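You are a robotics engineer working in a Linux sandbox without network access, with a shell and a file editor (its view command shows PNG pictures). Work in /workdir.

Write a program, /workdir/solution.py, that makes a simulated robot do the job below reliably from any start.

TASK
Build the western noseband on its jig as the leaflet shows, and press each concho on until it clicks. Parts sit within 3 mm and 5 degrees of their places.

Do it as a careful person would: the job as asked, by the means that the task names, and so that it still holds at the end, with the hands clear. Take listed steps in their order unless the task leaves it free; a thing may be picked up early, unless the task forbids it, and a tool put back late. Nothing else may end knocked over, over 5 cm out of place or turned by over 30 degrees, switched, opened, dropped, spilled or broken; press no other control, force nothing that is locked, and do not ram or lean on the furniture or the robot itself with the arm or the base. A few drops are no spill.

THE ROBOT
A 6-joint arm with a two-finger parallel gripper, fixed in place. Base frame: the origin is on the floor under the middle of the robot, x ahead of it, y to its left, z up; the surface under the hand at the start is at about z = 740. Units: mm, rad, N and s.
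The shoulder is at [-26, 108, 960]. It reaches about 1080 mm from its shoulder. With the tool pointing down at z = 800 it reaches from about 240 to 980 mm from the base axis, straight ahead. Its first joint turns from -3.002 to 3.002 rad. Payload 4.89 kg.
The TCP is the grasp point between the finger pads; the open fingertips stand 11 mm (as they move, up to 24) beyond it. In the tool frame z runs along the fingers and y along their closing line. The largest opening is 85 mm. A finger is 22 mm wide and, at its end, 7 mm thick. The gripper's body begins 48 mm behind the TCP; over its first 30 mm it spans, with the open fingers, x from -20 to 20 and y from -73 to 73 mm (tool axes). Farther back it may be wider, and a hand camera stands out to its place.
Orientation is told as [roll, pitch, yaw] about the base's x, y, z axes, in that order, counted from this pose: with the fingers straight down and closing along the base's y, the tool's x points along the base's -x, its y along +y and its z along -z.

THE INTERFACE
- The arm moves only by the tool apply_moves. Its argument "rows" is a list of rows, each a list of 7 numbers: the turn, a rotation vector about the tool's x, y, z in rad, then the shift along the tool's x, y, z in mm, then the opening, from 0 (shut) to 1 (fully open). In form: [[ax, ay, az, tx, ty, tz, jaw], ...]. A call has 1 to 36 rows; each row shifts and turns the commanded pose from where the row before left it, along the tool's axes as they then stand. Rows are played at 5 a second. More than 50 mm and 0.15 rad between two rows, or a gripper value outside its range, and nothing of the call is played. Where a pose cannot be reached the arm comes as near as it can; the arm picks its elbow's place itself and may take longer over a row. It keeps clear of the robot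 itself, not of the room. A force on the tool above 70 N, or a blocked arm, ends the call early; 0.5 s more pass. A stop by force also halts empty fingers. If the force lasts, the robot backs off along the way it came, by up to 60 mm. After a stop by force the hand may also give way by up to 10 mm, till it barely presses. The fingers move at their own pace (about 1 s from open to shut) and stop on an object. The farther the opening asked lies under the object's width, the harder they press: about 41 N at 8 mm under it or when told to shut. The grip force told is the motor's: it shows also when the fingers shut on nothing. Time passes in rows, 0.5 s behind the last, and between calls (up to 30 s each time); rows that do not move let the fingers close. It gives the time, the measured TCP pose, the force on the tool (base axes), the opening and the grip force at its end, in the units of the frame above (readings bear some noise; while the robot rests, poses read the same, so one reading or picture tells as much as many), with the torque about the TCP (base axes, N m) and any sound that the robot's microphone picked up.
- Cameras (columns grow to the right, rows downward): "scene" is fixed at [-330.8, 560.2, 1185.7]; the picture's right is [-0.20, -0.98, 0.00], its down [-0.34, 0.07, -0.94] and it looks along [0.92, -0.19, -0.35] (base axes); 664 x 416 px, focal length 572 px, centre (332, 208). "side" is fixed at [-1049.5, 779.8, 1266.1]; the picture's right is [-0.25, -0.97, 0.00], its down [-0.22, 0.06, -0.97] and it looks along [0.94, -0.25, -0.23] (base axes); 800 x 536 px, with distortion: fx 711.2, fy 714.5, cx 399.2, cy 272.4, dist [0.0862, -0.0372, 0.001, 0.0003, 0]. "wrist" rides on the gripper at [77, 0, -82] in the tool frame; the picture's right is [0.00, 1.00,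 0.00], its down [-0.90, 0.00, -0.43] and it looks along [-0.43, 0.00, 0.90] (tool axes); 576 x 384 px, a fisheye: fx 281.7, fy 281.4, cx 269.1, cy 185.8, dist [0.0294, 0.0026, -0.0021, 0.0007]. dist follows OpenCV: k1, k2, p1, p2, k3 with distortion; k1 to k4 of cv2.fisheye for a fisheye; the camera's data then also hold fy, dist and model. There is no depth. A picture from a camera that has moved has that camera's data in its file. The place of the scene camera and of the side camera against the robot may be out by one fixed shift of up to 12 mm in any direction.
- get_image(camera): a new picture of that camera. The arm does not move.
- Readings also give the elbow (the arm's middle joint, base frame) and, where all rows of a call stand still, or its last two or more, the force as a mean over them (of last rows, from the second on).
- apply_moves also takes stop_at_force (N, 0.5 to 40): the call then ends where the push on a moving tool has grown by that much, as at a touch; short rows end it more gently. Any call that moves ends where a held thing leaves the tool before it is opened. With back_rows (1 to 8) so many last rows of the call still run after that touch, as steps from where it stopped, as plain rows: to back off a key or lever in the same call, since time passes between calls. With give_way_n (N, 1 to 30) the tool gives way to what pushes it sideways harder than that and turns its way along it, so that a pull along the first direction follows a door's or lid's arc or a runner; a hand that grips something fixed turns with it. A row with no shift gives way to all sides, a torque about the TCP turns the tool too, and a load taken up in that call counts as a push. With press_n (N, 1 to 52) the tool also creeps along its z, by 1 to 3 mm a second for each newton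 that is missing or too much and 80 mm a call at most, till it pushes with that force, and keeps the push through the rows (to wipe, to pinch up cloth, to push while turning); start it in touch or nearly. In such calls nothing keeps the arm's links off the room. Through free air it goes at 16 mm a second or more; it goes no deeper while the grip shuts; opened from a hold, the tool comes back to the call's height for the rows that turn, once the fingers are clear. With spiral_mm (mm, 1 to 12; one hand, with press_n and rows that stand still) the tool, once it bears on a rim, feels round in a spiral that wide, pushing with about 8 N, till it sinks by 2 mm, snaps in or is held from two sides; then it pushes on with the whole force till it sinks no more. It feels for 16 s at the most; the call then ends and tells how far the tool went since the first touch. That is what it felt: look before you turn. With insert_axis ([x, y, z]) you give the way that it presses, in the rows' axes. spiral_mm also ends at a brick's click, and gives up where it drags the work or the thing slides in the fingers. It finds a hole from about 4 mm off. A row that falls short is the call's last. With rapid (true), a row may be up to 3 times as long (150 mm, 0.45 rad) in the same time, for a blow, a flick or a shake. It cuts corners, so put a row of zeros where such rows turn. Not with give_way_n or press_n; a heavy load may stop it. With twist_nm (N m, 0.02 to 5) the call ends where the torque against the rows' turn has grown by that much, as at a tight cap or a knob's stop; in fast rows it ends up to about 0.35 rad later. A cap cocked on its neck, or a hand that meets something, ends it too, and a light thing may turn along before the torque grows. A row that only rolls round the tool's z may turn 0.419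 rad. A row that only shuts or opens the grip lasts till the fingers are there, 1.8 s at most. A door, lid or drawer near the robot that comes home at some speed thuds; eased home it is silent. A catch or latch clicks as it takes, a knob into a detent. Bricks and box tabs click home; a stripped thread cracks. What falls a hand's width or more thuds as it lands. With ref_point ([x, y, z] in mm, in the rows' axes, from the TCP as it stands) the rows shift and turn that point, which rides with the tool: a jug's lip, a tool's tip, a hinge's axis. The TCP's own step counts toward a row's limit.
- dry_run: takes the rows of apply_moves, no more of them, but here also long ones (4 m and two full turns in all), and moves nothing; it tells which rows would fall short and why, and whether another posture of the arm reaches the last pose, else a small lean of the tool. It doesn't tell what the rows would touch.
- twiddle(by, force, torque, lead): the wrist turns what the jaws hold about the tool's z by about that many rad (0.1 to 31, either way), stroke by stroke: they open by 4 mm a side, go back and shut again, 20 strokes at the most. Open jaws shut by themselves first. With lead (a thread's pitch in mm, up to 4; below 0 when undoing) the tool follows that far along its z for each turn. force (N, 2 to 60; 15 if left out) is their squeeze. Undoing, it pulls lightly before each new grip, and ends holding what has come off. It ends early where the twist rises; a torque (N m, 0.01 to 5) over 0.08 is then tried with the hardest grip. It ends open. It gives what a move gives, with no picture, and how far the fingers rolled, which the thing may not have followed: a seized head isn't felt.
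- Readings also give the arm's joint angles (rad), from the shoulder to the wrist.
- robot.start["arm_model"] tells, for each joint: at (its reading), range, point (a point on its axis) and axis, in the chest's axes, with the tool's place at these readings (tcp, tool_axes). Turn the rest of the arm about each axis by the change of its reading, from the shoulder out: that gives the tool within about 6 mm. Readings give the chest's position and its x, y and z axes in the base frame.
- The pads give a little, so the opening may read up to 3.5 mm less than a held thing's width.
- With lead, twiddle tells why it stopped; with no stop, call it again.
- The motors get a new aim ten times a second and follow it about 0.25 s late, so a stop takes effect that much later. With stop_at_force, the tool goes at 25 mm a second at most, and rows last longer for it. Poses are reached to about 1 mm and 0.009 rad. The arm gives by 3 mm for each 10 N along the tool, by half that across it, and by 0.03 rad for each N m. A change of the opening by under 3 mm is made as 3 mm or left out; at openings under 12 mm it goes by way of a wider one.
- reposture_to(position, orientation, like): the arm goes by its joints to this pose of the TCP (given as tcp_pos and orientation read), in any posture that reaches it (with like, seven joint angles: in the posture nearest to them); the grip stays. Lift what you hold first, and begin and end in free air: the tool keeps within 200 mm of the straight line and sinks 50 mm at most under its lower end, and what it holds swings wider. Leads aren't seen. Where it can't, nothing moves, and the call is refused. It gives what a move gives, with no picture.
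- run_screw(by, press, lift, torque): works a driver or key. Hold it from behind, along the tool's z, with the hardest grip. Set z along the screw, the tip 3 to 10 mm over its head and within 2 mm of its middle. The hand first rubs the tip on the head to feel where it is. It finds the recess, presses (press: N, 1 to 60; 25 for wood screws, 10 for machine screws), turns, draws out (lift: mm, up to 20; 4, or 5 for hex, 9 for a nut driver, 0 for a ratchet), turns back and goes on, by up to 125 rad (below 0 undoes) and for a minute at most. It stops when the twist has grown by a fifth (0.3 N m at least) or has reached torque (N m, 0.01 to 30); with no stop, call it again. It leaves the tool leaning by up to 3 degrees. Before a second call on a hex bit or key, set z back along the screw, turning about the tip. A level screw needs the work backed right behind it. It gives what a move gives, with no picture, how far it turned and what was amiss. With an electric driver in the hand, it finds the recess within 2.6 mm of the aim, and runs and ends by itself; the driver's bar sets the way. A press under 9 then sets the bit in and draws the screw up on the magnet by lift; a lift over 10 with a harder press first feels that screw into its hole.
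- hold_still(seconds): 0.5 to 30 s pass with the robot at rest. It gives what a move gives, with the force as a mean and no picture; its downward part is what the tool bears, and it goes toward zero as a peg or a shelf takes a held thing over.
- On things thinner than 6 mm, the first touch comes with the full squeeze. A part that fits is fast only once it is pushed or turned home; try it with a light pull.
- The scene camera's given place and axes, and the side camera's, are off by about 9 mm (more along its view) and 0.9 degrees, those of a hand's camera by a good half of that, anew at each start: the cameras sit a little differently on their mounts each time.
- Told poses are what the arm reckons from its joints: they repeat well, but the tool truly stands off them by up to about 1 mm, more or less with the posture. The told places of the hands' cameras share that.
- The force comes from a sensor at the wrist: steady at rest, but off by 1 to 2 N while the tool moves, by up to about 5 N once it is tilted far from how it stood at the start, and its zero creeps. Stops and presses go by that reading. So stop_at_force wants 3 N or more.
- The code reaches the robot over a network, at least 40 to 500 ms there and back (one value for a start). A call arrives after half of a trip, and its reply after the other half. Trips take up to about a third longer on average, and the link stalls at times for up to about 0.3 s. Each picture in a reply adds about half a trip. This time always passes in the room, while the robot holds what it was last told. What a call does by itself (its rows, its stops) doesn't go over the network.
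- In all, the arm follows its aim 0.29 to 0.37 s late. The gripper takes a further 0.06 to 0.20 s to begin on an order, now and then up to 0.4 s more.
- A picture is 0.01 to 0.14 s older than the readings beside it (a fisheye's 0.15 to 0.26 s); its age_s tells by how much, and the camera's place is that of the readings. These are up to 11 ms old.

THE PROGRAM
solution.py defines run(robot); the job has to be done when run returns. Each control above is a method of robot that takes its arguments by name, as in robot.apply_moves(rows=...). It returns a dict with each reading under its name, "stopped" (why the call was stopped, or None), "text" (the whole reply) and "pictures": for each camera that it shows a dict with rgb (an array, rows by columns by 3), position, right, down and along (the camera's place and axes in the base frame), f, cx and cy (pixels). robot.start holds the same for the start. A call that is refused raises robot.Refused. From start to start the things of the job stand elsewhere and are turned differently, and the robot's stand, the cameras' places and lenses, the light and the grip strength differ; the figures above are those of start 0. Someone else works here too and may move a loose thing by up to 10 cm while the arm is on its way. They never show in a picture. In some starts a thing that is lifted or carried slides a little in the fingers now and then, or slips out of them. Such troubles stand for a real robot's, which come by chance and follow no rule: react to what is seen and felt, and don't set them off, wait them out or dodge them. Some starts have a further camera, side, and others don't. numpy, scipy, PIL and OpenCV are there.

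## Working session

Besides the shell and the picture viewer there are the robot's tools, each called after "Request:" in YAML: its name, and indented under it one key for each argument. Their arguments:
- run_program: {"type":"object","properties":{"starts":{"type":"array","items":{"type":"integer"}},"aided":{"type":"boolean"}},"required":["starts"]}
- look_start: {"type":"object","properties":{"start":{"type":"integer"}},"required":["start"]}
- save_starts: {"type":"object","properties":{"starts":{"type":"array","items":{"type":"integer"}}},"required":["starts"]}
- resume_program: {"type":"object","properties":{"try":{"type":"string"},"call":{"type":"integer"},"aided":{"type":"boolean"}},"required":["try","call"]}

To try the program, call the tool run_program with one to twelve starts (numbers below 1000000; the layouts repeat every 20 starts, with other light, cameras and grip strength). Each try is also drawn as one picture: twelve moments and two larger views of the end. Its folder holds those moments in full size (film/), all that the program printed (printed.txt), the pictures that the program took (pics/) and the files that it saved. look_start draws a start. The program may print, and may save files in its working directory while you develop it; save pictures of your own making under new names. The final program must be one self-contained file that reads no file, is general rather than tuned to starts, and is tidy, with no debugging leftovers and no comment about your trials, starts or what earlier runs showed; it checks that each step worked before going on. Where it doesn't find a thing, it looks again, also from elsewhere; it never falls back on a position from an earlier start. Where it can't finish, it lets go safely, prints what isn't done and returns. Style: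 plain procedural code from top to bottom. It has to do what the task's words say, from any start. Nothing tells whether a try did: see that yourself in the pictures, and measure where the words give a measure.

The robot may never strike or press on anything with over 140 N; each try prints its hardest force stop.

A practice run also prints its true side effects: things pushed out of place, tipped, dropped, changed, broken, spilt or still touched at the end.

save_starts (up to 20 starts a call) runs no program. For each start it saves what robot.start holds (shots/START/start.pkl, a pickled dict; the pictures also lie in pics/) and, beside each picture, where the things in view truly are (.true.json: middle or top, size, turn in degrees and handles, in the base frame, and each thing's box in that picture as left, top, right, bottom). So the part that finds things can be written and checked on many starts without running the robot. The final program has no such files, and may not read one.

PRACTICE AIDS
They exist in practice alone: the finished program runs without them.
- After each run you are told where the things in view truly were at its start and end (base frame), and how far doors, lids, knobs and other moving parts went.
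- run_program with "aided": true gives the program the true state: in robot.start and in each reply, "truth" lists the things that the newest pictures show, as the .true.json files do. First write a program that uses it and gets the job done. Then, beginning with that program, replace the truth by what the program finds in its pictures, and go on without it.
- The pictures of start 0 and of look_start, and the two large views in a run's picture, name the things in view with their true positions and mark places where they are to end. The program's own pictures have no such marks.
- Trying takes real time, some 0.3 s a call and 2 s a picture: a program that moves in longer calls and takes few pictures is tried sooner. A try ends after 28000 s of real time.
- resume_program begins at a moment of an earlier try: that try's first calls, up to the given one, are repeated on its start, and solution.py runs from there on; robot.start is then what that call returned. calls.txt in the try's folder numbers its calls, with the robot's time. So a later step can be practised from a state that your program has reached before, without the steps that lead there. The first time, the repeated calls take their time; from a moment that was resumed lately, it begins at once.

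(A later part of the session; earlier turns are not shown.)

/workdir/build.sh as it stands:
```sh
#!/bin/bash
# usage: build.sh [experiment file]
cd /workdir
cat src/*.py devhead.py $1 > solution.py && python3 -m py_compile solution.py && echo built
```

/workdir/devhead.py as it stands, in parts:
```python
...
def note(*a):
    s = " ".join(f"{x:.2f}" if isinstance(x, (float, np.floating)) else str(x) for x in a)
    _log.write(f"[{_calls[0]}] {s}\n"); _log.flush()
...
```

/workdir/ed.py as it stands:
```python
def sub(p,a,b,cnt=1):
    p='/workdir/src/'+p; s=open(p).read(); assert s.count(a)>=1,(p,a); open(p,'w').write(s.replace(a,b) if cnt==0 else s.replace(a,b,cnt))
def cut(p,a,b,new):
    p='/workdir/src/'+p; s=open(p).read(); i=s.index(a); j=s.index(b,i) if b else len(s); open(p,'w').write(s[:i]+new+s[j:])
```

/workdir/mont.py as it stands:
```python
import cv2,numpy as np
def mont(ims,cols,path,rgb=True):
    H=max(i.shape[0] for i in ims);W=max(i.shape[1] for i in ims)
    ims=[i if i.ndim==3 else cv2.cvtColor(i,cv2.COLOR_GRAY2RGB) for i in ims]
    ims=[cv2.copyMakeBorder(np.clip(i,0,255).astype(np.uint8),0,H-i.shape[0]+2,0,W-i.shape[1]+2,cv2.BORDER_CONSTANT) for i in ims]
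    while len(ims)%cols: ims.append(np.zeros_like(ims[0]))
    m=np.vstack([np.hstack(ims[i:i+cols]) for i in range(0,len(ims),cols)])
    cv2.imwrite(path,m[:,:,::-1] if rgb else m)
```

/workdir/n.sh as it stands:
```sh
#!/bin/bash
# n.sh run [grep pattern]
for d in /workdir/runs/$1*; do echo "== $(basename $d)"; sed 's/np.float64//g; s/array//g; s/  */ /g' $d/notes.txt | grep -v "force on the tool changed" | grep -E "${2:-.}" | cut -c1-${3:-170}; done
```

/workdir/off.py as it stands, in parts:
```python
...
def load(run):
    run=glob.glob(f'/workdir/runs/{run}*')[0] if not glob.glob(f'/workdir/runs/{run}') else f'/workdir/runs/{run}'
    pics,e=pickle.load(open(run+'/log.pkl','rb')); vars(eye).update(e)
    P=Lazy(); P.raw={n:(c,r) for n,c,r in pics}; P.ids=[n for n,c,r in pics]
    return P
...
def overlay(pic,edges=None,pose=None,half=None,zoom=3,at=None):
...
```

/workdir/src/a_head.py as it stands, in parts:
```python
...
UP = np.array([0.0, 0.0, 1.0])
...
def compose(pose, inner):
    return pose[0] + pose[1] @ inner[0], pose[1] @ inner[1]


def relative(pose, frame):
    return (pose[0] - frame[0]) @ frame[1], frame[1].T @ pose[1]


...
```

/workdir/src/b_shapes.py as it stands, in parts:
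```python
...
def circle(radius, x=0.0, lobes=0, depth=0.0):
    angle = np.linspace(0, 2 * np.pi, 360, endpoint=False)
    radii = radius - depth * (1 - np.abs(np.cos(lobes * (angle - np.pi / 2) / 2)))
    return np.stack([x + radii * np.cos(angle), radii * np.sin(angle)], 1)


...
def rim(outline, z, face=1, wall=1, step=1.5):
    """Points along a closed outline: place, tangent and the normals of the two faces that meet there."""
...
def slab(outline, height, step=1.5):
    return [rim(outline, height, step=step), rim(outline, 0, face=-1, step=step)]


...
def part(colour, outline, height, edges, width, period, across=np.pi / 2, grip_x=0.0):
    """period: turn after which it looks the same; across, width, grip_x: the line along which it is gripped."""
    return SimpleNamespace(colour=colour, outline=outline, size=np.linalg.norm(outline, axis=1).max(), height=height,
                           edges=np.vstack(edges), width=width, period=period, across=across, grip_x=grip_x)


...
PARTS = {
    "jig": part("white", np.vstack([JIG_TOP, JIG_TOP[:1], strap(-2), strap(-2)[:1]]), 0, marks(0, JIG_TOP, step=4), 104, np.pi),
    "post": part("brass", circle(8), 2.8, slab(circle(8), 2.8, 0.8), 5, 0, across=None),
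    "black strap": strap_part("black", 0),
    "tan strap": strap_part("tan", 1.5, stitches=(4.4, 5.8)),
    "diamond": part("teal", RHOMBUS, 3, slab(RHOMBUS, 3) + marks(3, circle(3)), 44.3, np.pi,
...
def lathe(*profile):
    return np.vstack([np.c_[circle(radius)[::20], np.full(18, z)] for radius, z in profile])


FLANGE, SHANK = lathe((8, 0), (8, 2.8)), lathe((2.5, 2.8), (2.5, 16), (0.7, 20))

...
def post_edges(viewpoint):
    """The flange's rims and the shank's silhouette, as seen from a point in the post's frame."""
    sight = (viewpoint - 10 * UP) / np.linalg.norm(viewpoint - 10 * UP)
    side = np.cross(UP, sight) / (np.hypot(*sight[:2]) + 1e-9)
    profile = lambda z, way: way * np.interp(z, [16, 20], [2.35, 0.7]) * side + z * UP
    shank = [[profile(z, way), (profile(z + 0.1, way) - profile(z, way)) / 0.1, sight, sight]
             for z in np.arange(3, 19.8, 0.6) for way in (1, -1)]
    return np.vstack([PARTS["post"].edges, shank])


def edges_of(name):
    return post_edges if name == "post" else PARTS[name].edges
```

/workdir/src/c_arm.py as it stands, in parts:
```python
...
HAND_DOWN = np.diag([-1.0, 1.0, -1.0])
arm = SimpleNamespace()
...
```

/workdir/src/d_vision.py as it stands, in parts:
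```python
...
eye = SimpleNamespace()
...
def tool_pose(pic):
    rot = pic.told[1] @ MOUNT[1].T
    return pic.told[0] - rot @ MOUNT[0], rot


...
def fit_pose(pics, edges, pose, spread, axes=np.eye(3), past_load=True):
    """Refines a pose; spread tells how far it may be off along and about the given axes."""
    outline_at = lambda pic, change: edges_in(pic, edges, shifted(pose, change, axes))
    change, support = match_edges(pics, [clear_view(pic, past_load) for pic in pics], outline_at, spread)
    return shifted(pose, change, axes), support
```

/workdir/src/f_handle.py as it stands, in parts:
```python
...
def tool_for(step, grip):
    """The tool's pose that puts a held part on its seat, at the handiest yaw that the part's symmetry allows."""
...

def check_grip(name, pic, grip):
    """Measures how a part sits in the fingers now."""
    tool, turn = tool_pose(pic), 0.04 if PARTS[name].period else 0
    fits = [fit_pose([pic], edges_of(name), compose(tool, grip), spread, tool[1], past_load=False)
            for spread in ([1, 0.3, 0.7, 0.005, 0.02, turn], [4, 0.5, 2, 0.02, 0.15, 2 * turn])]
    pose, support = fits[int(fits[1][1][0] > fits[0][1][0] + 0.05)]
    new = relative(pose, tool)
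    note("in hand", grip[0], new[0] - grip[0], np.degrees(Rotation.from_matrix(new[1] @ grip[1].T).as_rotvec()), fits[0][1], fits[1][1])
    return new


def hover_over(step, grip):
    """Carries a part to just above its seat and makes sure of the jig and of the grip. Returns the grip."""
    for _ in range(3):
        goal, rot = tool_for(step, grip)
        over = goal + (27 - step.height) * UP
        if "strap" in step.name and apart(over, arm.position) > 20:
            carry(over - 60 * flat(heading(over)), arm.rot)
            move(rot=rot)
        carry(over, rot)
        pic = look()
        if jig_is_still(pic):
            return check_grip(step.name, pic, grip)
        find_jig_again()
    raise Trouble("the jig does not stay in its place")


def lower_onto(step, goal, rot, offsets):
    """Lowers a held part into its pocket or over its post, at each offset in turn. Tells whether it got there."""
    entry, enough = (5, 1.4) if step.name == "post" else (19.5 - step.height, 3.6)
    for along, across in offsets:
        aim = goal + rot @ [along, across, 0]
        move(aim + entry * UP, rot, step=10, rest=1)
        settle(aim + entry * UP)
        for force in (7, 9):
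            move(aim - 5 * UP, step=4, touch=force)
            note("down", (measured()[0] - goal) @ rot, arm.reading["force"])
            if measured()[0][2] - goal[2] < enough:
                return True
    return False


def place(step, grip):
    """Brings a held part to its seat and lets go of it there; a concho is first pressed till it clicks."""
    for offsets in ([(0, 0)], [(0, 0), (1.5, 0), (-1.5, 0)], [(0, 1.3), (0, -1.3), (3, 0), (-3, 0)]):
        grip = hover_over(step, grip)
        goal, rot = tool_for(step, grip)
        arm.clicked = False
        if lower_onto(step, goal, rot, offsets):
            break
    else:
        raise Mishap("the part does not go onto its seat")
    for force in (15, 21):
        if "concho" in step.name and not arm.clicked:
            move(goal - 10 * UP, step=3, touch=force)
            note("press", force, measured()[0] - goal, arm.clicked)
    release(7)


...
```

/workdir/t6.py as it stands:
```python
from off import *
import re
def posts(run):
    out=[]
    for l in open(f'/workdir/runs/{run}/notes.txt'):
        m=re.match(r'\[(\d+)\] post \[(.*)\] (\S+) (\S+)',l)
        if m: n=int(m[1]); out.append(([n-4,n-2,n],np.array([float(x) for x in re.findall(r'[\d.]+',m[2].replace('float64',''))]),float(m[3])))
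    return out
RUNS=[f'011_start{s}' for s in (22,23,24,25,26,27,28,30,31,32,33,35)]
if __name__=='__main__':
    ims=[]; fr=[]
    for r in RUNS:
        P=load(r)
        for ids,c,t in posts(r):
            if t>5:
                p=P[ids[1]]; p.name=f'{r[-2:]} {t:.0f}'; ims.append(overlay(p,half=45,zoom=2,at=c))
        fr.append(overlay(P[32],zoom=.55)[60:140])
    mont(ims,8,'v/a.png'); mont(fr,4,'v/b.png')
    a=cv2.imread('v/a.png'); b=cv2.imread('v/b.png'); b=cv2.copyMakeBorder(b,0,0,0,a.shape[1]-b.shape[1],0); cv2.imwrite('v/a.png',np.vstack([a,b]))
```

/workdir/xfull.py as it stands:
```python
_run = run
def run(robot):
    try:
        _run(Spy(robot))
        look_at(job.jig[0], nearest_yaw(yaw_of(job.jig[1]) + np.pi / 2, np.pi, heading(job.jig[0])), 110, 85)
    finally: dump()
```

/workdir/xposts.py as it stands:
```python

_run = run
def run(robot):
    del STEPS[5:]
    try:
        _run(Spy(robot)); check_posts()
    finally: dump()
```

Request:
run_program:
  starts: [42,45,43]

```text
start 42: the program crashed; ended at 108 s after 64 calls; force stops 0; side effects: none; picture: runs/015_start42/film.png
truly, at the start (base frame, mm): noseband jig middle [593.0, 501.0, 750.0], turned 36.0 degrees; rivet post middle [244.0, 640.0, 745.0], turned 148.0 degrees; rivet post middle [224.0, 726.0, 759.0], turned 28.0 degrees; rivet post middle [331.0, 560.0, 750.0], turned 18.0 degrees; rivet post middle [317.0, 649.0, 759.0], turned -172.0 degrees; rivet post middle [289.0, 701.0, 759.0], turned -147.0 degrees; black backing strap middle [448.0, 837.0, 760.0], turned -45.0 degrees; tan stitched strap middle [854.0, 405.0, 760.0], turned -44.0 degrees; turquoise diamond middle [794.0, 343.0, 759.0], turned -44.0 degrees; black rosette middle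 [322.0, 841.0, 759.0], turned -45.0 degrees; black rosette middle [724.0, 412.0, 759.0], turned -44.0 degrees; red rosette middle [387.0, 776.0, 759.0], turned -45.0 degrees; red rosette middle [865.0, 275.0, 759.0], turned -44.0 degrees; natural rosette middle [452.0, 711.0, 759.0], turned -45.0 degrees; dee clip middle [295.0, 757.0, 761.0], turned -45.0 degrees; dee clip middle [373.0, 679.0, 761.0], turned -45.0 degrees
truly, at the end (base frame, mm): noseband jig middle [593.0, 501.0, 750.0], turned 36.0 degrees; rivet post middle [244.0, 640.0, 745.0], turned 148.0 degrees; rivet post middle [502.0, 435.0, 767.0], turned -6.0 degrees; rivet post middle [331.0, 560.0, 750.0], turned 18.0 degrees; rivet post middle [317.0, 649.0, 759.0], turned -172.0 degrees; rivet post middle [289.0, 701.0, 759.0], turned -147.0 degrees; black backing strap middle [448.0, 837.0, 760.0], turned -45.0 degrees; tan stitched strap middle [854.0, 405.0, 760.0], turned -44.0 degrees; turquoise diamond middle [794.0, 343.0, 759.0], turned -44.0 degrees; black rosette middle [322.0, 841.0, 759.0], turned -45.0 degrees; black rosette middle [724.0, 412.0, 759.0], turned -44.0 degrees; red rosette middle [387.0, 776.0, 759.0], turned -45.0 degrees; red rosette middle [865.0, 275.0, 759.0], turned -44.0 degrees; natural rosette middle [452.0, 711.0, 759.0], turned -45.0 degrees; dee clip middle [295.0, 757.0, 761.0], turned -45.0 degrees; dee clip middle [373.0, 679.0, 761.0], turned -45.0 degrees
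Traceback (most recent call last):
  File "solution.py", line 1213, in run
    _run(Spy(robot)); check_posts()
    ~~~~^^^^^^^^^^^^
  File "solution.py", line 1165, in run
    build()
    ~~~~~^^
  File "solution.py", line 1152, in build
    note("----", step); mark()
                        ~~~~^^
  File "solution.py", line 1202, in mark
    _states[_calls[0]] = pickle.dumps((vars(eye), {k: (len(v) if k == "done" else v) for k, v in vars(job).items() if k != "pics"}, {k: v for k, v in vars(arm).items() if k not in ("robot", "reading")}))
                         ~~~~~~~~~~~~^^^^^^^^^^^^^^^^^^^^^^^^^^^^^^^^^^^^^^^^^^^^^^^^^^^^^^^^^^^^^^^^^^^^^^^^^^^^^^^^^^^^^^^^^^^^^^^^^^^^^^^^^^^^^^^^^^^^^^^^^^^^^^^^^^^^^^^^^^^^^^^^^^^^^^^^^^^^^^^^^^^^^^
_pickle.PicklingError: Can't pickle <class '<run_path>.Step'>: import of module '<run_path>' failed

start 45: the program crashed; ended at 146 s after 84 calls; force stops 0; side effects: none; picture: runs/015_start45/film.png
truly, at the start (base frame, mm): noseband jig middle [640.0, 456.0, 750.0], turned -45.0 degrees; rivet post middle [227.0, 598.0, 752.0], turned 176.0 degrees; rivet post middle [327.0, 497.0, 750.0], turned -166.0 degrees; rivet post middle [304.0, 542.0, 759.0], turned 74.0 degrees; rivet post middle [441.0, 512.0, 759.0], turned -86.0 degrees; rivet post middle [266.0, 669.0, 759.0], turned -100.0 degrees; black backing strap middle [483.0, 730.0, 760.0], turned -45.0 degrees; tan stitched strap middle [917.0, 276.0, 760.0], turned -46.0 degrees; turquoise diamond middle [855.0, 217.0, 759.0], turned -46.0 degrees; black rosette middle [357.0, 735.0, 759.0], turned -45.0 degrees; black rosette middle [787.0, 288.0, 759.0], turned -46.0 degrees; red rosette middle [422.0, 670.0, 759.0], turned -45.0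 degrees; red rosette middle [923.0, 146.0, 759.0], turned -46.0 degrees; natural rosette middle [487.0, 605.0, 759.0], turned -45.0 degrees; dee clip middle [330.0, 651.0, 761.0], turned -45.0 degrees; dee clip middle [408.0, 573.0, 761.0], turned -45.0 degrees
truly, at the end (base frame, mm): noseband jig middle [640.0, 456.0, 750.0], turned -45.0 degrees; rivet post middle [561.0, 535.0, 767.0], turned 83.0 degrees; rivet post middle [327.0, 497.0, 750.0], turned -166.0 degrees; rivet post middle [304.0, 542.0, 759.0], turned 74.0 degrees; rivet post middle [441.0, 512.0, 759.0], turned -86.0 degrees; rivet post middle [266.0, 669.0, 759.0], turned -100.0 degrees; black backing strap middle [483.0, 730.0, 760.0], turned -45.0 degrees; tan stitched strap middle [917.0, 276.0, 760.0], turned -46.0 degrees; turquoise diamond middle [855.0, 217.0, 759.0], turned -46.0 degrees; black rosette middle [357.0, 735.0, 759.0], turned -45.0 degrees; black rosette middle [787.0, 288.0, 759.0], turned -46.0 degrees; red rosette middle [422.0, 670.0, 759.0], turned -45.0 degrees; red rosette middle [923.0, 146.0, 759.0], turned -46.0 degrees; natural rosette middle [487.0, 605.0, 759.0], turned -45.0 degrees; dee clip middle [330.0, 651.0, 761.0], turned -45.0 degrees; dee clip middle [408.0, 573.0, 761.0], turned -45.0 degrees
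Traceback (most recent call last):
  File "solution.py", line 1213, in run
    _run(Spy(robot)); check_posts()
    ~~~~^^^^^^^^^^^^
  File "solution.py", line 1165, in run
    build()
    ~~~~~^^
  File "solution.py", line 1152, in build
    note("----", step); mark()
                        ~~~~^^
  File "solution.py", line 1202, in mark
    _states[_calls[0]] = pickle.dumps((vars(eye), {k: (len(v) if k == "done" else v) for k, v in vars(job).items() if k != "pics"}, {k: v for k, v in vars(arm).items() if k not in ("robot", "reading")}))
                         ~~~~~~~~~~~~^^^^^^^^^^^^^^^^^^^^^^^^^^^^^^^^^^^^^^^^^^^^^^^^^^^^^^^^^^^^^^^^^^^^^^^^^^^^^^^^^^^^^^^^^^^^^^^^^^^^^^^^^^^^^^^^^^^^^^^^^^^^^^^^^^^^^^^^^^^^^^^^^^^^^^^^^^^^^^^^^^^^^^
_pickle.PicklingError: Can't pickle <class '<run_path>.Step'>: import of module '<run_path>' failed

start 43: the program crashed; ended at 180 s after 118 calls; force stops 0; side effects: none; picture: runs/015_start43/film.png
truly, at the start (base frame, mm): noseband jig middle [668.0, 351.0, 750.0], turned -115.0 degrees; rivet post middle [322.0, 500.0, 750.0], turned -70.0 degrees; rivet post middle [367.0, 443.0, 745.0], turned -72.0 degrees; rivet post middle [272.0, 605.0, 759.0], turned -113.0 degrees; rivet post middle [470.0, 468.0, 759.0], turned 143.0 degrees; rivet post middle [412.0, 496.0, 759.0], turned -80.0 degrees; black backing strap middle [518.0, 695.0, 760.0], turned -45.0 degrees; tan stitched strap middle [950.0, 264.0, 760.0], turned -45.0 degrees; turquoise diamond middle [889.0, 203.0, 759.0], turned -45.0 degrees; black rosette middle [392.0, 699.0, 759.0], turned -45.0 degrees; black rosette middle [820.0, 272.0, 759.0], turned -45.0 degrees; red rosette middle [458.0, 634.0, 759.0], turned -45.0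 degrees; red rosette middle [958.0, 134.0, 759.0], turned -45.0 degrees; natural rosette middle [523.0, 569.0, 759.0], turned -45.0 degrees; dee clip middle [366.0, 616.0, 761.0], turned -45.0 degrees; dee clip middle [443.0, 538.0, 761.0], turned -45.0 degrees
truly, at the end (base frame, mm): noseband jig middle [668.0, 351.0, 750.0], turned -115.0 degrees; rivet post middle [322.0, 500.0, 750.0], turned -70.0 degrees; rivet post middle [367.0, 443.0, 745.0], turned -72.0 degrees; rivet post middle [714.0, 452.0, 767.0], turned -67.0 degrees; rivet post middle [470.0, 468.0, 759.0], turned 143.0 degrees; rivet post middle [412.0, 496.0, 759.0], turned -80.0 degrees; black backing strap middle [518.0, 695.0, 760.0], turned -45.0 degrees; tan stitched strap middle [950.0, 264.0, 760.0], turned -45.0 degrees; turquoise diamond middle [889.0, 203.0, 759.0], turned -45.0 degrees; black rosette middle [392.0, 699.0, 759.0], turned -45.0 degrees; black rosette middle [820.0, 272.0, 759.0], turned -45.0 degrees; red rosette middle [458.0, 634.0, 759.0], turned -45.0 degrees; red rosette middle [958.0, 134.0, 759.0], turned -45.0 degrees; natural rosette middle [523.0, 569.0, 759.0], turned -45.0 degrees; dee clip middle [366.0, 616.0, 761.0], turned -45.0 degrees; dee clip middle [443.0, 538.0, 761.0], turned -45.0 degrees
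post: the part does not go onto its seat
Traceback (most recent call last):
  File "solution.py", line 1213, in run
    _run(Spy(robot)); check_posts()
    ~~~~^^^^^^^^^^^^
  File "solution.py", line 1165, in run
    build()
    ~~~~~^^
  File "solution.py", line 1152, in build
    note("----", step); mark()
                        ~~~~^^
  File "solution.py", line 1202, in mark
    _states[_calls[0]] = pickle.dumps((vars(eye), {k: (len(v) if k == "done" else v) for k, v in vars(job).items() if k != "pics"}, {k: v for k, v in vars(arm).items() if k not in ("robot", "reading")}))
                         ~~~~~~~~~~~~^^^^^^^^^^^^^^^^^^^^^^^^^^^^^^^^^^^^^^^^^^^^^^^^^^^^^^^^^^^^^^^^^^^^^^^^^^^^^^^^^^^^^^^^^^^^^^^^^^^^^^^^^^^^^^^^^^^^^^^^^^^^^^^^^^^^^^^^^^^^^^^^^^^^^^^^^^^^^^^^^^^^^^
_pickle.PicklingError: Can't pickle <class '<run_path>.Step'>: import of module '<run_path>' failed
```

```bash
cd /workdir; ./n.sh 015 'examine|MISHAP|stand|clear|----|check|!'
```

```text
== 015_start42
[32] ---- Step(name='post', along=-112, height=-3)
[36] examine post (([224.02, 727.19, 749.99]), (0.0), (0.0)) 0.60 1.00
[64] examine post (([501.59, 435.45, 758.2 ]), (0.0), (0.0)) 0.54 0.99
[64] ---- Step(name='post', along=-60, height=-3)
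== 015_start43
[32] ---- Step(name='post', along=-112, height=-3)
[36] examine post (([272.89, 605.33, 750.37]), (0.0), (0.0)) 0.65 1.00
[87] MISHAP the part does not go onto its seat
[101] examine post (([272.35, 602.29, 749.88]), (0.0), (0.0)) 0.63 1.00
[118] examine post (([715.2 , 452.91, 758.44]), (0.0), (0.0)) 0.55 0.99
[118] ---- Step(name='post', along=-60, height=-3)
== 015_start45
[32] ---- Step(name='post', along=-112, height=-3)
[36] examine post (([232.12, 603.09, 744.72]), (-4.0), (45.6)) 0.70 1.00
[44] clear spot [535.06 332.12 744.7 ] 70.39 False
[56] stand [-0. -0.61 -2.58] [1.7, 0.6, 1.4]
[64] examine post (([535.54, 329.66, 740.11]), (0.0), (0.0)) 0.64 1.00
[84] examine post (([560.46, 535.39, 756.72]), (0.0), (0.0)) 0.56 1.00
[84] ---- Step(name='post', along=-60, height=-3)
```

```bash
cd /workdir && sed -i 's/for k, v in vars(job).items() if k != "pics"}/for k, v in vars(job).items() if k not in ("pics", "step")}/' devhead.py && ./build.sh xposts.py; ./n.sh 015_start43; ./n.sh 015_start42 | tail -22; python3 - <<'E'
from off import *
P=load('015_start43'); print(P.ids)
Q=load('015_start45'); print(Q.ids)
mont([overlay(P[i],half=50,zoom=3) for i in P.ids if 40<i<86]+[overlay(P[P.ids[-3]],half=50,zoom=3)]+[overlay(Q[i],half=75,zoom=2) for i in Q.ids if 50<i<80 ][:4],4,'v/a.png')
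E
```

```text
built
== 015_start43
[30] calibration 0.19 [3.51 2.34 6.86] [0.89 0.9 0.91 0.94 0.93 0.88 0.88]
[32] front 8.52
[32] ---- Step(name='post', along=-112, height=-3)
[32] candidates post [(0.87, 318, 498), (0.82, 770, 213), (0.79, 824, 72), (0.77, 273, 605), (0.76, 470, 469), (0.7, 413, 497), (0.56, 372, 438), (0.3, 845, 64)]
[36] examine post (([272.89, 605.33, 750.37]), (0.0), (0.0)) 0.65 1.00
[42] gripped post [274.79 610.92 782.44] o[0.004, 0.002, 1.227] F[-0.6, 0.1, 0.2] w4.8/39.1 [274.55 610.05 782.26] False
[46] jig [0.1 0.1 0. ] -0.05 [0.89]
[46] in hand [ 5.84 -0.04 32.08] [-0.22 -0.02 0.05] [ 0.04 -6.66 -0. ] [0.63] [0.7]
[49] down [ 0.23 0.2 -1.75] [-0.3, 0.8, 1.1]
[50] down [ 0.09 0.22 -1.76] [-0.3, 0.9, 1.3]
[53] jig [0.29 0.46 0. ] -0.08 [0.93]
[53] in hand [ 5.62 -0.06 32.14] [-0.04 -0.02 -0. ] [-0. -0.13 0. ] [0.79] [0.8]
[55] down [-0.14 0.06 -1.62] [-0.4, 0.9, 1.1]
[56] down [-0.28 0.09 -1.63] [-0.2, 1.0, 0.9]
[61] down [ 1.95 -0.43 -2.88] [0.7, 1.2, 0.8]
[62] down [ 1.1 -0.5 -2.58] [0.3, 1.8, 1.2]
[64] down [-1.02 -0.12 -2.43] [-0.4, 0.7, 0.7]
[65] down [-1.1 -0.18 -2.44] [-0.1, 0.6, 1.4]
[68] jig [0.17 0.42 0. ] -0.04 [0.92]
[68] in hand [ 5.59 -0.08 32.13] [0.58 0.02 0.17] [ 0. -0.02 0. ] [0.78] [0.79]
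[71] down [-0.7 0.68 -2.22] [1.6, -0.1, 1.3]
[72] down [-0.7 0.68 -2.22] [2.1, -0.3, 1.4]
[77] down [ 0.21 -0.86 -1.92] [0.3, 0.7, 1.0]
[78] down [ 0.13 -0.91 -1.93] [0.3, 0.6, 1.7]
[83] down [ 2.85 -0.09 -2.8 ] [0.4, 0.5, 1.1]
[84] down [ 2.32 -0.29 -2.36] [1.2, 0.4, 1.1]
[86] down [-2.34 -0.26 -4.44] [-0.9, -0.7, 0.7]
[87] down [-2.16 -0.2 -2.3 ] [-0.3, 0.1, 0.9]
[87] MISHAP the part does not go onto its seat
[97] candidates post [(0.91, 272, 602), (0.77, 413, 498), (0.48, 367, 448)]
[101] examine post (([272.35, 602.29, 749.88]), (0.0), (0.0)) 0.63 1.00
[105] gripped post [277.22 601. 781.52] o[-0.004, 0.002, -0.271] F[-0.7, 0.9, 0.6] w4.8/39.1 [277.17 600.97 781.77] False
[109] jig [0.25 0.13 0. ] -0.06 [0.88]
[109] in hand [ 4.98 0.04 31.65] [-0.62 0.01 0.04] [ 0.02 -6.34 -0. ] [0.61] [0.66]
[112] down [-0. -0.27 -0.89] [0.1, 0.9, 0.9]
[118] examine post (([715.2 , 452.91, 758.44]), (0.0), (0.0)) 0.55 0.99
[118] seated? [ 0.24 -0.02 1.09] 0.00 0.00
[118] ---- Step(name='post', along=-60, height=-3)
== 015_start42
[30] calibration 0.17 [1.15 3.18 0.1 ] [0.9 0.9 0.93 0.89 0.92 0.93 0.95]
[32] front 7.28
[32] ---- Step(name='post', along=-112, height=-3)
[32] candidates post [(0.97, 729, 210), (0.92, 674, 353), (0.87, 328, 558), (0.74, 224, 728), (0.73, 317, 650), (0.71, 289, 702), (0.62, 249, 638), (0.27, 685, 373)]
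[36] examine post (([224.02, 727.19, 749.99]), (0.0), (0.0)) 0.60 1.00
[42] gripped post [225.44 732.13 782.01] o[0.003, 0.0, 1.347] F[0.4, 0.3, 0.1] w4.8/36.5 [225.12 732.06 781.89] False
[46] jig [-0.36 0. 0. ] -0.08 [0.94]
[46] in hand [ 5.14 -0.03 32.02] [-0.63 -0.01 -0.14] [ 0.09 -6.67 0. ] [0.54] [0.64]
[51] down [-0.58 -0.13 -1.48] [0.4, 0.7, 0.6]
[52] down [-0.3 -0.13 -1.45] [0.7, 0.0, 0.8]
[55] jig [ 0.06 -0.23 0. ] -0.02 [0.94]
[55] in hand [ 4.5 -0.04 31.88] [-0.04 0.02 -0.01] [0.01 0.03 0. ] [0.72] [0.72]
[58] down [-0.16 0.3 -1.21] [0.3, 0.4, 0.4]
[64] examine post (([501.59, 435.45, 758.2 ]), (0.0), (0.0)) 0.54 0.99
[64] seated? [-0.43 0.11 0.8 ] 0.00 0.00
[64] ---- Step(name='post', along=-60, height=-3)
[2, 4, 6, 8, 10, 12, 14, 16, 18, 20, 22, 24, 26, 28, 30, 32, 34, 36, 46, 53, 68, 95, 97, 99, 101, 109, 116, 118]
[2, 4, 6, 8, 10, 12, 14, 16, 18, 20, 22, 24, 26, 28, 30, 32, 34, 36, 38, 40, 42, 44, 55, 58, 62, 64, 73, 82, 84]
```

View /workdir/v/a.png

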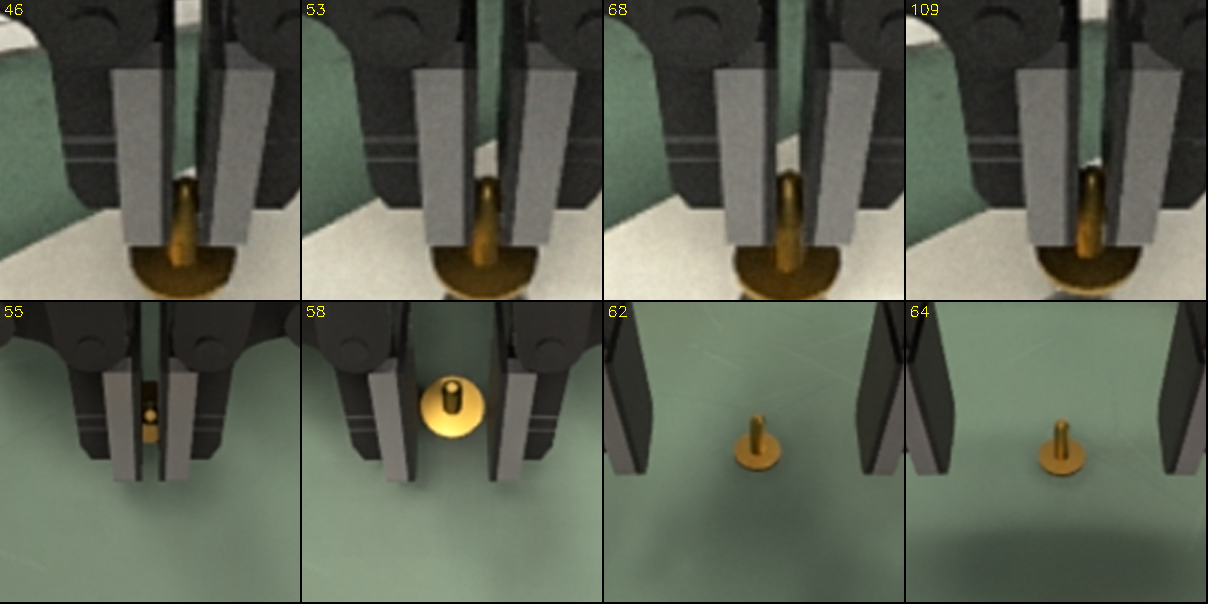

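```bash
cd /workdir && cat > t16.py <<'E'
from t6 import *
import off
ims=[]
for r in RUNS[:5]:
    P=load(r)
    for ids,c,t in posts(r):
        if t>90: ims+=[overlay(P[i],half=30,zoom=5,at=c) for i in ids[:2]]
def mk(z0,R,Rs):
    def post_edges(viewpoint):
        sight = (viewpoint - 10 * UP) / np.linalg.norm(viewpoint - 10 * UP)
        side = np.cross(UP, sight) / (np.hypot(*sight[:2]) + 1e-9); top=np.cross(sight,side)
        shank=[[way*Rs*side+z*UP,UP,sight,sight] for z in np.arange(3,z0,.6) for way in (1,-1)]
        shank+=[[z0*UP+R*(np.cos(a)*side+np.sin(a)*top),np.cos(a)*top-np.sin(a)*side,sight,sight] for a in np.linspace(.2,np.pi-.2,12)]
        return np.vstack([PARTS["post"].edges, shank])
    return post_edges
D=[]
for run,ids,hov,g in (('015_start43',(34,36),46,[5.84,-.04,32.08]),('015_start42',(34,36),46,[5.14,-.03,32.02]),('015_start43',(99,101),109,[4.98,.04,31.65])):
    P=load(run); D.append(([P[i] for i in ids],P[hov],np.array(g),dict(vars(eye))))
C=[(272.89,605.33,749.5),(224.02,727.19,749.5),(272.35,602.29,749.5)]
for z0,R,Rs in ((17.5,2.4,2.4),(18,2,2.4),(18.5,2,2.5),(17.5,2.5,2.5),(18,2.4,2.4),(18.5,1.6,2.4)):
    E_=mk(z0,R,Rs); o=[]
    for (ps,h,g,e),c in zip(D,C):
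        vars(eye).update(e)
        q,s=fit_pose(ps,E_,(np.array(c),np.eye(3)),[1,1,1,0,0,0])
        tool=tool_pose(h); grip=(g-[0,0,q[0][2]-c[2]-.7],HAND_DOWN)
        f=[fit_pose([h],E_,compose(tool,grip),sp,tool[1],past_load=False) for sp in ([1,.3,.7,.005,.02,0],[4,.5,2,.02,.15,0])]
        o.append(f"z{q[0][2]:.1f} s{s.mean():.2f} | {f[0][1][0]:.2f} {f[1][1][0]:.2f} {np.degrees(Rotation.from_matrix(relative(f[1][0],tool)[1]@HAND_DOWN).as_rotvec()[1]):.1f}")
    print(z0,R,Rs,' ;  '.join(o))
mont(ims[:8],4,'v/a.png')
E
python3 t16.py
```

```text
17.5 2.4 2.4 z750.1 s0.74 | 0.66 0.68 -2.6 ;  z750.0 s0.65 | 0.59 0.67 -8.6 ;  z749.8 s0.74 | 0.63 0.64 -1.2
18 2 2.4 z750.2 s0.74 | 0.69 0.68 -1.8 ;  z750.1 s0.64 | 0.61 0.68 -7.8 ;  z749.8 s0.74 | 0.64 0.63 -0.3
18.5 2 2.5 z750.1 s0.73 | 0.65 0.70 -2.8 ;  z749.9 s0.64 | 0.60 0.68 -8.7 ;  z749.8 s0.72 | 0.63 0.67 -2.1
17.5 2.5 2.5 z750.1 s0.73 | 0.65 0.70 -2.7 ;  z750.0 s0.64 | 0.59 0.66 -8.6 ;  z749.8 s0.73 | 0.62 0.66 -1.8
18 2.4 2.4 z750.0 s0.72 | 0.61 0.71 -3.2 ;  z749.9 s0.64 | 0.57 0.61 -2.8 ;  z749.7 s0.72 | 0.60 0.66 -2.5
18.5 1.6 2.4 z750.2 s0.73 | 0.68 0.69 -1.1 ;  z750.1 s0.64 | 0.62 0.67 -7.3 ;  z749.9 s0.74 | 0.65 0.65 0.2
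```

View /workdir/v/a.png

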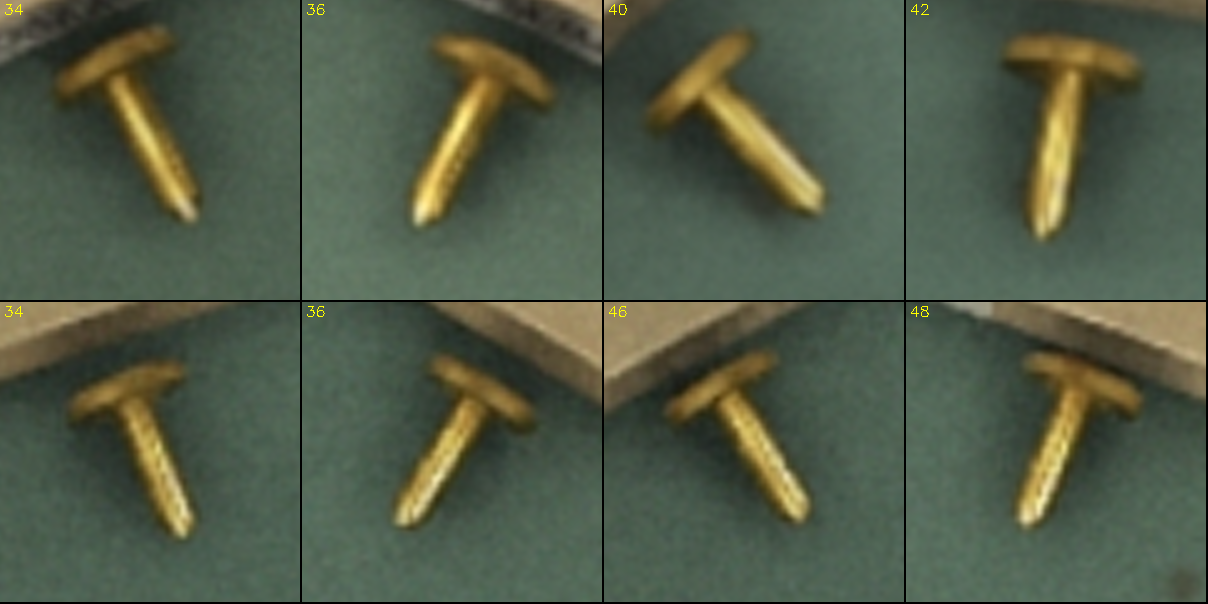

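```bash
cd /workdir && python3 - <<'E'
from ed import *
p='b_shapes.py'
sub(p,'''part("brass", circle(8), 2.8, slab(circle(8), 2.8, 0.8), 5, 0, across=None)''','''part("brass", circle(8), 3, [rim(circle(8), 3.2, step=0.8), rim(circle(8), 0.6, face=-1, step=0.8)],
                 5, 0, across=None)''')
sub(p,'lathe((8, 0), (8, 2.8)), lathe((2.5, 2.8), (2.5, 16), (0.7, 20))','lathe((8, 0), (8, 3)), lathe((2.5, 3), (2.5, 17), (1.2, 20))')
cut(p,'''    profile = lambda z''','def edges_of','''    top = np.cross(sight, side)
    shank = [[way * 2.4 * side + z * UP, UP, sight, sight] for z in np.arange(3.5, 18, 0.6) for way in (1, -1)]
    tip = [[19 * UP + 1.6 * (np.cos(a) * side + np.sin(a) * top), np.cos(a) * top - np.sin(a) * side, sight, sight]
           for a in np.linspace(0.2, np.pi - 0.2, 10)]
    return np.vstack([PARTS["post"].edges, shank, tip])


''')
p='f_handle.py'
cut(p,'def check_grip','def hover_over','''def check_grip(name, pic, grip):
    """Measures how a part sits in the fingers now; a slide or a pivot is believed only where it fits clearly better."""
    tool, turn = tool_pose(pic), 0.04 if PARTS[name].period else 0
    spreads = [1, 0.3, 0.6, 0.005, 0.015, turn], [3.5, 0.4, 3, 0.005, 0.015, turn], [3.5, 0.4, 3, 0.02, 0.15, 2 * turn]
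    fits = [fit_pose([pic], edges_of(name), compose(tool, grip), spread, tool[1], past_load=False) for spread in spreads]
    best = np.argmax([support[0] - doubt for (_, support), doubt in zip(fits, (0, 0.05, 0.12))])
    new = relative(fits[best][0], tool)
    note("in hand", best, new[0] - grip[0], np.degrees(Rotation.from_matrix(new[1] @ grip[1].T).as_rotvec()), np.array([f[1][0] for f in fits]))
    return new


''')
sub(p,'(5, 1.4) if','(5.5, 2.0) if')
sub(p,'''        grip = hover_over(step, grip)
        goal, rot = tool_for(step, grip)
        arm.clicked''','''        goal, rot = tool_for(step, hover_over(step, grip))
        arm.clicked''')
E
./build.sh xfull.py
```

```text
built
```

Request:
run_program:
  starts: [42,43,56]

```text
start 42: the program ran to its end; ended at 941 s after 547 calls; force stops 0; side effects: none; picture: runs/016_start42/film.png
truly, at the start (base frame, mm): noseband jig middle [593.0, 501.0, 750.0], turned 36.0 degrees; rivet post middle [244.0, 640.0, 745.0], turned 148.0 degrees; rivet post middle [224.0, 726.0, 759.0], turned 28.0 degrees; rivet post middle [331.0, 560.0, 750.0], turned 18.0 degrees; rivet post middle [317.0, 649.0, 759.0], turned -172.0 degrees; rivet post middle [289.0, 701.0, 759.0], turned -147.0 degrees; black backing strap middle [448.0, 837.0, 760.0], turned -45.0 degrees; tan stitched strap middle [854.0, 405.0, 760.0], turned -44.0 degrees; turquoise diamond middle [794.0, 343.0, 759.0], turned -44.0 degrees; black rosette middle [322.0, 841.0, 759.0], turned -45.0 degrees; black rosette middle [724.0, 412.0, 759.0], turned -44.0 degrees; red rosette middle [387.0, 776.0, 759.0], turned -45.0 degrees; red rosette middle [865.0, 275.0, 759.0], turned -44.0 degrees; natural rosette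 middle [452.0, 711.0, 759.0], turned -45.0 degrees; dee clip middle [295.0, 757.0, 761.0], turned -45.0 degrees; dee clip middle [373.0, 679.0, 761.0], turned -45.0 degrees
truly, at the end (base frame, mm): noseband jig middle [593.0, 501.0, 750.0], turned 36.0 degrees; rivet post middle [545.0, 465.0, 767.0], turned 2.0 degrees; rivet post middle [502.0, 435.0, 767.0], turned 0.0 degrees; rivet post middle [683.0, 568.0, 767.0], turned 2.0 degrees; rivet post middle [641.0, 537.0, 767.0], turned 163.0 degrees; rivet post middle [593.0, 501.0, 767.0], turned -179.0 degrees; black backing strap middle [593.0, 501.0, 762.0], turned 36.0 degrees; tan stitched strap middle [594.0, 501.0, 765.0], turned 36.0 degrees; turquoise diamond middle [593.0, 501.0, 768.0], turned 36.0 degrees; black rosette middle [641.0, 537.0, 768.0], turned -63.0 degrees; black rosette middle [545.0, 466.0, 768.0], turned -45.0 degrees; red rosette middle [641.0, 537.0, 771.0], turned -63.0 degrees; red rosette middle [545.0, 466.0, 771.0], turned -45.0 degrees; natural rosette middle [593.0, 501.0, 771.0], turned -63.0 degrees; dee clip middle [490.0, 426.0, 770.0], turned -143.0 degrees; dee clip middle [695.0, 576.0, 770.0], turned 37.0 degrees
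The noseband is complete.

start 43: the program ran to its end; ended at 386 s after 240 calls; force stops 0; side effects: none; picture: runs/016_start43/film.png
truly, at the start (base frame, mm): noseband jig middle [668.0, 351.0, 750.0], turned -115.0 degrees; rivet post middle [322.0, 500.0, 750.0], turned -70.0 degrees; rivet post middle [367.0, 443.0, 745.0], turned -72.0 degrees; rivet post middle [272.0, 605.0, 759.0], turned -113.0 degrees; rivet post middle [470.0, 468.0, 759.0], turned 143.0 degrees; rivet post middle [412.0, 496.0, 759.0], turned -80.0 degrees; black backing strap middle [518.0, 695.0, 760.0], turned -45.0 degrees; tan stitched strap middle [950.0, 264.0, 760.0], turned -45.0 degrees; turquoise diamond middle [889.0, 203.0, 759.0], turned -45.0 degrees; black rosette middle [392.0, 699.0, 759.0], turned -45.0 degrees; black rosette middle [820.0, 272.0, 759.0], turned -45.0 degrees; red rosette middle [458.0, 634.0, 759.0], turned -45.0 degrees; red rosette middle [958.0, 134.0, 759.0], turned -45.0 degrees; natural rosette middle [523.0, 569.0, 759.0], turned -45.0 degrees; dee clip middle [366.0, 616.0, 761.0], turned -45.0 degrees; dee clip middle [443.0, 538.0, 761.0], turned -45.0 degrees
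truly, at the end (base frame, mm): noseband jig middle [668.0, 351.0, 750.0], turned -115.0 degrees; rivet post middle [693.0, 405.0, 767.0], turned -99.0 degrees; rivet post middle [643.0, 296.0, 767.0], turned -109.0 degrees; rivet post middle [714.0, 452.0, 767.0], turned -149.0 degrees; rivet post middle [621.0, 249.0, 767.0], turned 118.0 degrees; rivet post middle [667.0, 351.0, 767.0], turned -104.0 degrees; black backing strap middle [668.0, 350.0, 762.0], turned -115.0 degrees; tan stitched strap middle [966.0, 279.0, 758.0], turned -44.0 degrees; turquoise diamond middle [889.0, 203.0, 759.0], turned -45.0 degrees; black rosette middle [392.0, 699.0, 759.0], turned -45.0 degrees; black rosette middle [820.0, 273.0, 759.0], turned -45.0 degrees; red rosette middle [458.0, 634.0, 759.0], turned -45.0 degrees; red rosette middle [959.0, 134.0, 759.0], turned -45.0 degrees; natural rosette middle [523.0, 569.0, 759.0], turned -45.0 degrees; dee clip middle [366.0, 616.0, 761.0], turned -45.0 degrees; dee clip middle [443.0, 538.0, 761.0], turned -45.0 degrees
tan strap: the fingers missed the part
Stopped: a part lies out of reach. Not done: tan strap, diamond, black rosette, black rosette, dee clip, dee clip, natural rosette, red rosette, red rosette, star concho, silver concho, silver concho, brass concho, brass concho

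start 56: the program ran to its end; ended at 1370 s after 676 calls; force stops 0; side effects: none; picture: runs/016_start56/film.png
truly, at the start (base frame, mm): noseband jig middle [675.0, 491.0, 750.0], turned -45.0 degrees; rivet post middle [273.0, 608.0, 745.0], turned -49.0 degrees; rivet post middle [304.0, 714.0, 759.0], turned -111.0 degrees; rivet post middle [417.0, 482.0, 750.0], turned 129.0 degrees; rivet post middle [319.0, 648.0, 759.0], turned -15.0 degrees; rivet post middle [346.0, 598.0, 759.0], turned -55.0 degrees; black backing strap middle [518.0, 766.0, 760.0], turned -45.0 degrees; tan stitched strap middle [950.0, 310.0, 760.0], turned -46.0 degrees; turquoise diamond middle [888.0, 250.0, 759.0], turned -46.0 degrees; black rosette middle [392.0, 770.0, 759.0], turned -45.0 degrees; black rosette middle [820.0, 321.0, 759.0], turned -46.0 degrees; red rosette middle [458.0, 705.0, 759.0], turned -45.0 degrees; red rosette middle [956.0, 179.0, 759.0], turned -46.0 degrees; natural rosette middle [523.0, 640.0, 759.0], turned -45.0 degrees; dee clip middle [366.0, 686.0, 761.0], turned -45.0 degrees; dee clip middle [443.0, 609.0, 761.0], turned -45.0 degrees
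truly, at the end (base frame, mm): noseband jig middle [675.0, 491.0, 750.0], turned -45.0 degrees; rivet post middle [634.0, 534.0, 767.0], turned -146.0 degrees; rivet post middle [597.0, 571.0, 767.0], turned -56.0 degrees; rivet post middle [755.0, 413.0, 767.0], turned 101.0 degrees; rivet post middle [676.0, 491.0, 767.0], turned -41.0 degrees; rivet post middle [719.0, 449.0, 767.0], turned -79.0 degrees; black backing strap middle [676.0, 492.0, 762.0], turned -45.0 degrees; tan stitched strap middle [676.0, 492.0, 765.0], turned -45.0 degrees; turquoise diamond middle [676.0, 492.0, 768.0], turned 135.0 degrees; black rosette middle [718.0, 450.0, 768.0], turned -144.0 degrees; black rosette middle [634.0, 535.0, 768.0], turned -107.0 degrees; red rosette middle [634.0, 535.0, 771.0], turned -143.0 degrees; red rosette middle [718.0, 450.0, 771.0], turned -103.0 degrees; natural rosette middle [676.0, 492.0, 771.0], turned -145.0 degrees; dee clip middle [765.0, 403.0, 770.0], turned -45.0 degrees; dee clip middle [586.0, 582.0, 770.0], turned 136.0 degrees
post: the fingers missed the part
The noseband is complete.
```

```bash
cd /workdir; ./n.sh 016 'MISHAP|stand|clear|check|!|in hand [12]|jig again|press home'
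```

```text
== 016_start42
[69] clear spot [412.55 529.57 744.88] 44.17 False
[80] stand [ 0.18 1.39 14.56] [-2.1, 1.1, -0.4]
[185] post check -112 [0.75] 0.99
[185] post check -60 [0.59] 0.99
[185] post check 0 [0.63] 1.00
[185] post check 60 [0.67] 1.00
[185] post check 112 [0.63] 0.99
[231] in hand 1 [ 1.01 -0.07 -2.63] [0.02 0.5 0.02] [0.53 0.59 0.59]
[511] in hand 1 [ 1.11 0.05 -1.93] [-0. -0.07 -0. ] [0.67 0.73 0.73]
== 016_start43
[114] clear spot [376.53 547.38 744.92] 56.00 True
[124] stand [-0.04 0.7 1.4 ] [-0.4, 0.5, 0.7]
[179] post check -112 [0.71] 1.00
[179] post check -60 [0.61] 0.99
[179] post check 0 [0.6] 1.00
[179] post check 60 [0.62] 0.99
[179] post check 112 [0.66] 1.00
[218] ! [952.42 264.64 785.08] o[-0.077, 0.002, 2.365] F[-1.4, -0.5, 10.9] w31.5/16.6 ['stopped in row 1: the held thing left the tool; the commanded pose is now the meas
[220] MISHAP the fingers missed the part
== 016_start56
[43] MISHAP the fingers missed the part
[70] in hand 2 [-2.17 0.04 -0.08] [-0.03 -7.6 -0. ] [0.39 0.43 0.6 ]
[93] clear spot [542.81 412.65 744.36] 79.19 False
[104] stand [-0.02 0.11 -4.07] [1.1, 0.0, 2.4]
[145] in hand 1 [-2.43 -0.06 1.36] [-0.01 -0.16 0. ] [0.45 0.52 0.58]
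[170] in hand 2 [-1.93 0.02 -0.26] [ 0.05 -4.21 -0. ] [0.46 0.49 0.59]
[208] post check -112 [0.7] 1.00
[208] post check -60 [0.64] 1.00
[208] post check 0 [0.62] 0.99
[208] post check 60 [0.72] 0.99
[208] post check 112 [0.7] 1.00
[536] press home 20 [ 0.47 -0.28 -10.12] True
[571] press home 20 [ 0.46 0.35 -10.26] True
[606] press home 20 [ 0.06 -0.39 -10.1 ] True
[641] press home 20 [ 0.77 -0.31 -9.88] True
```

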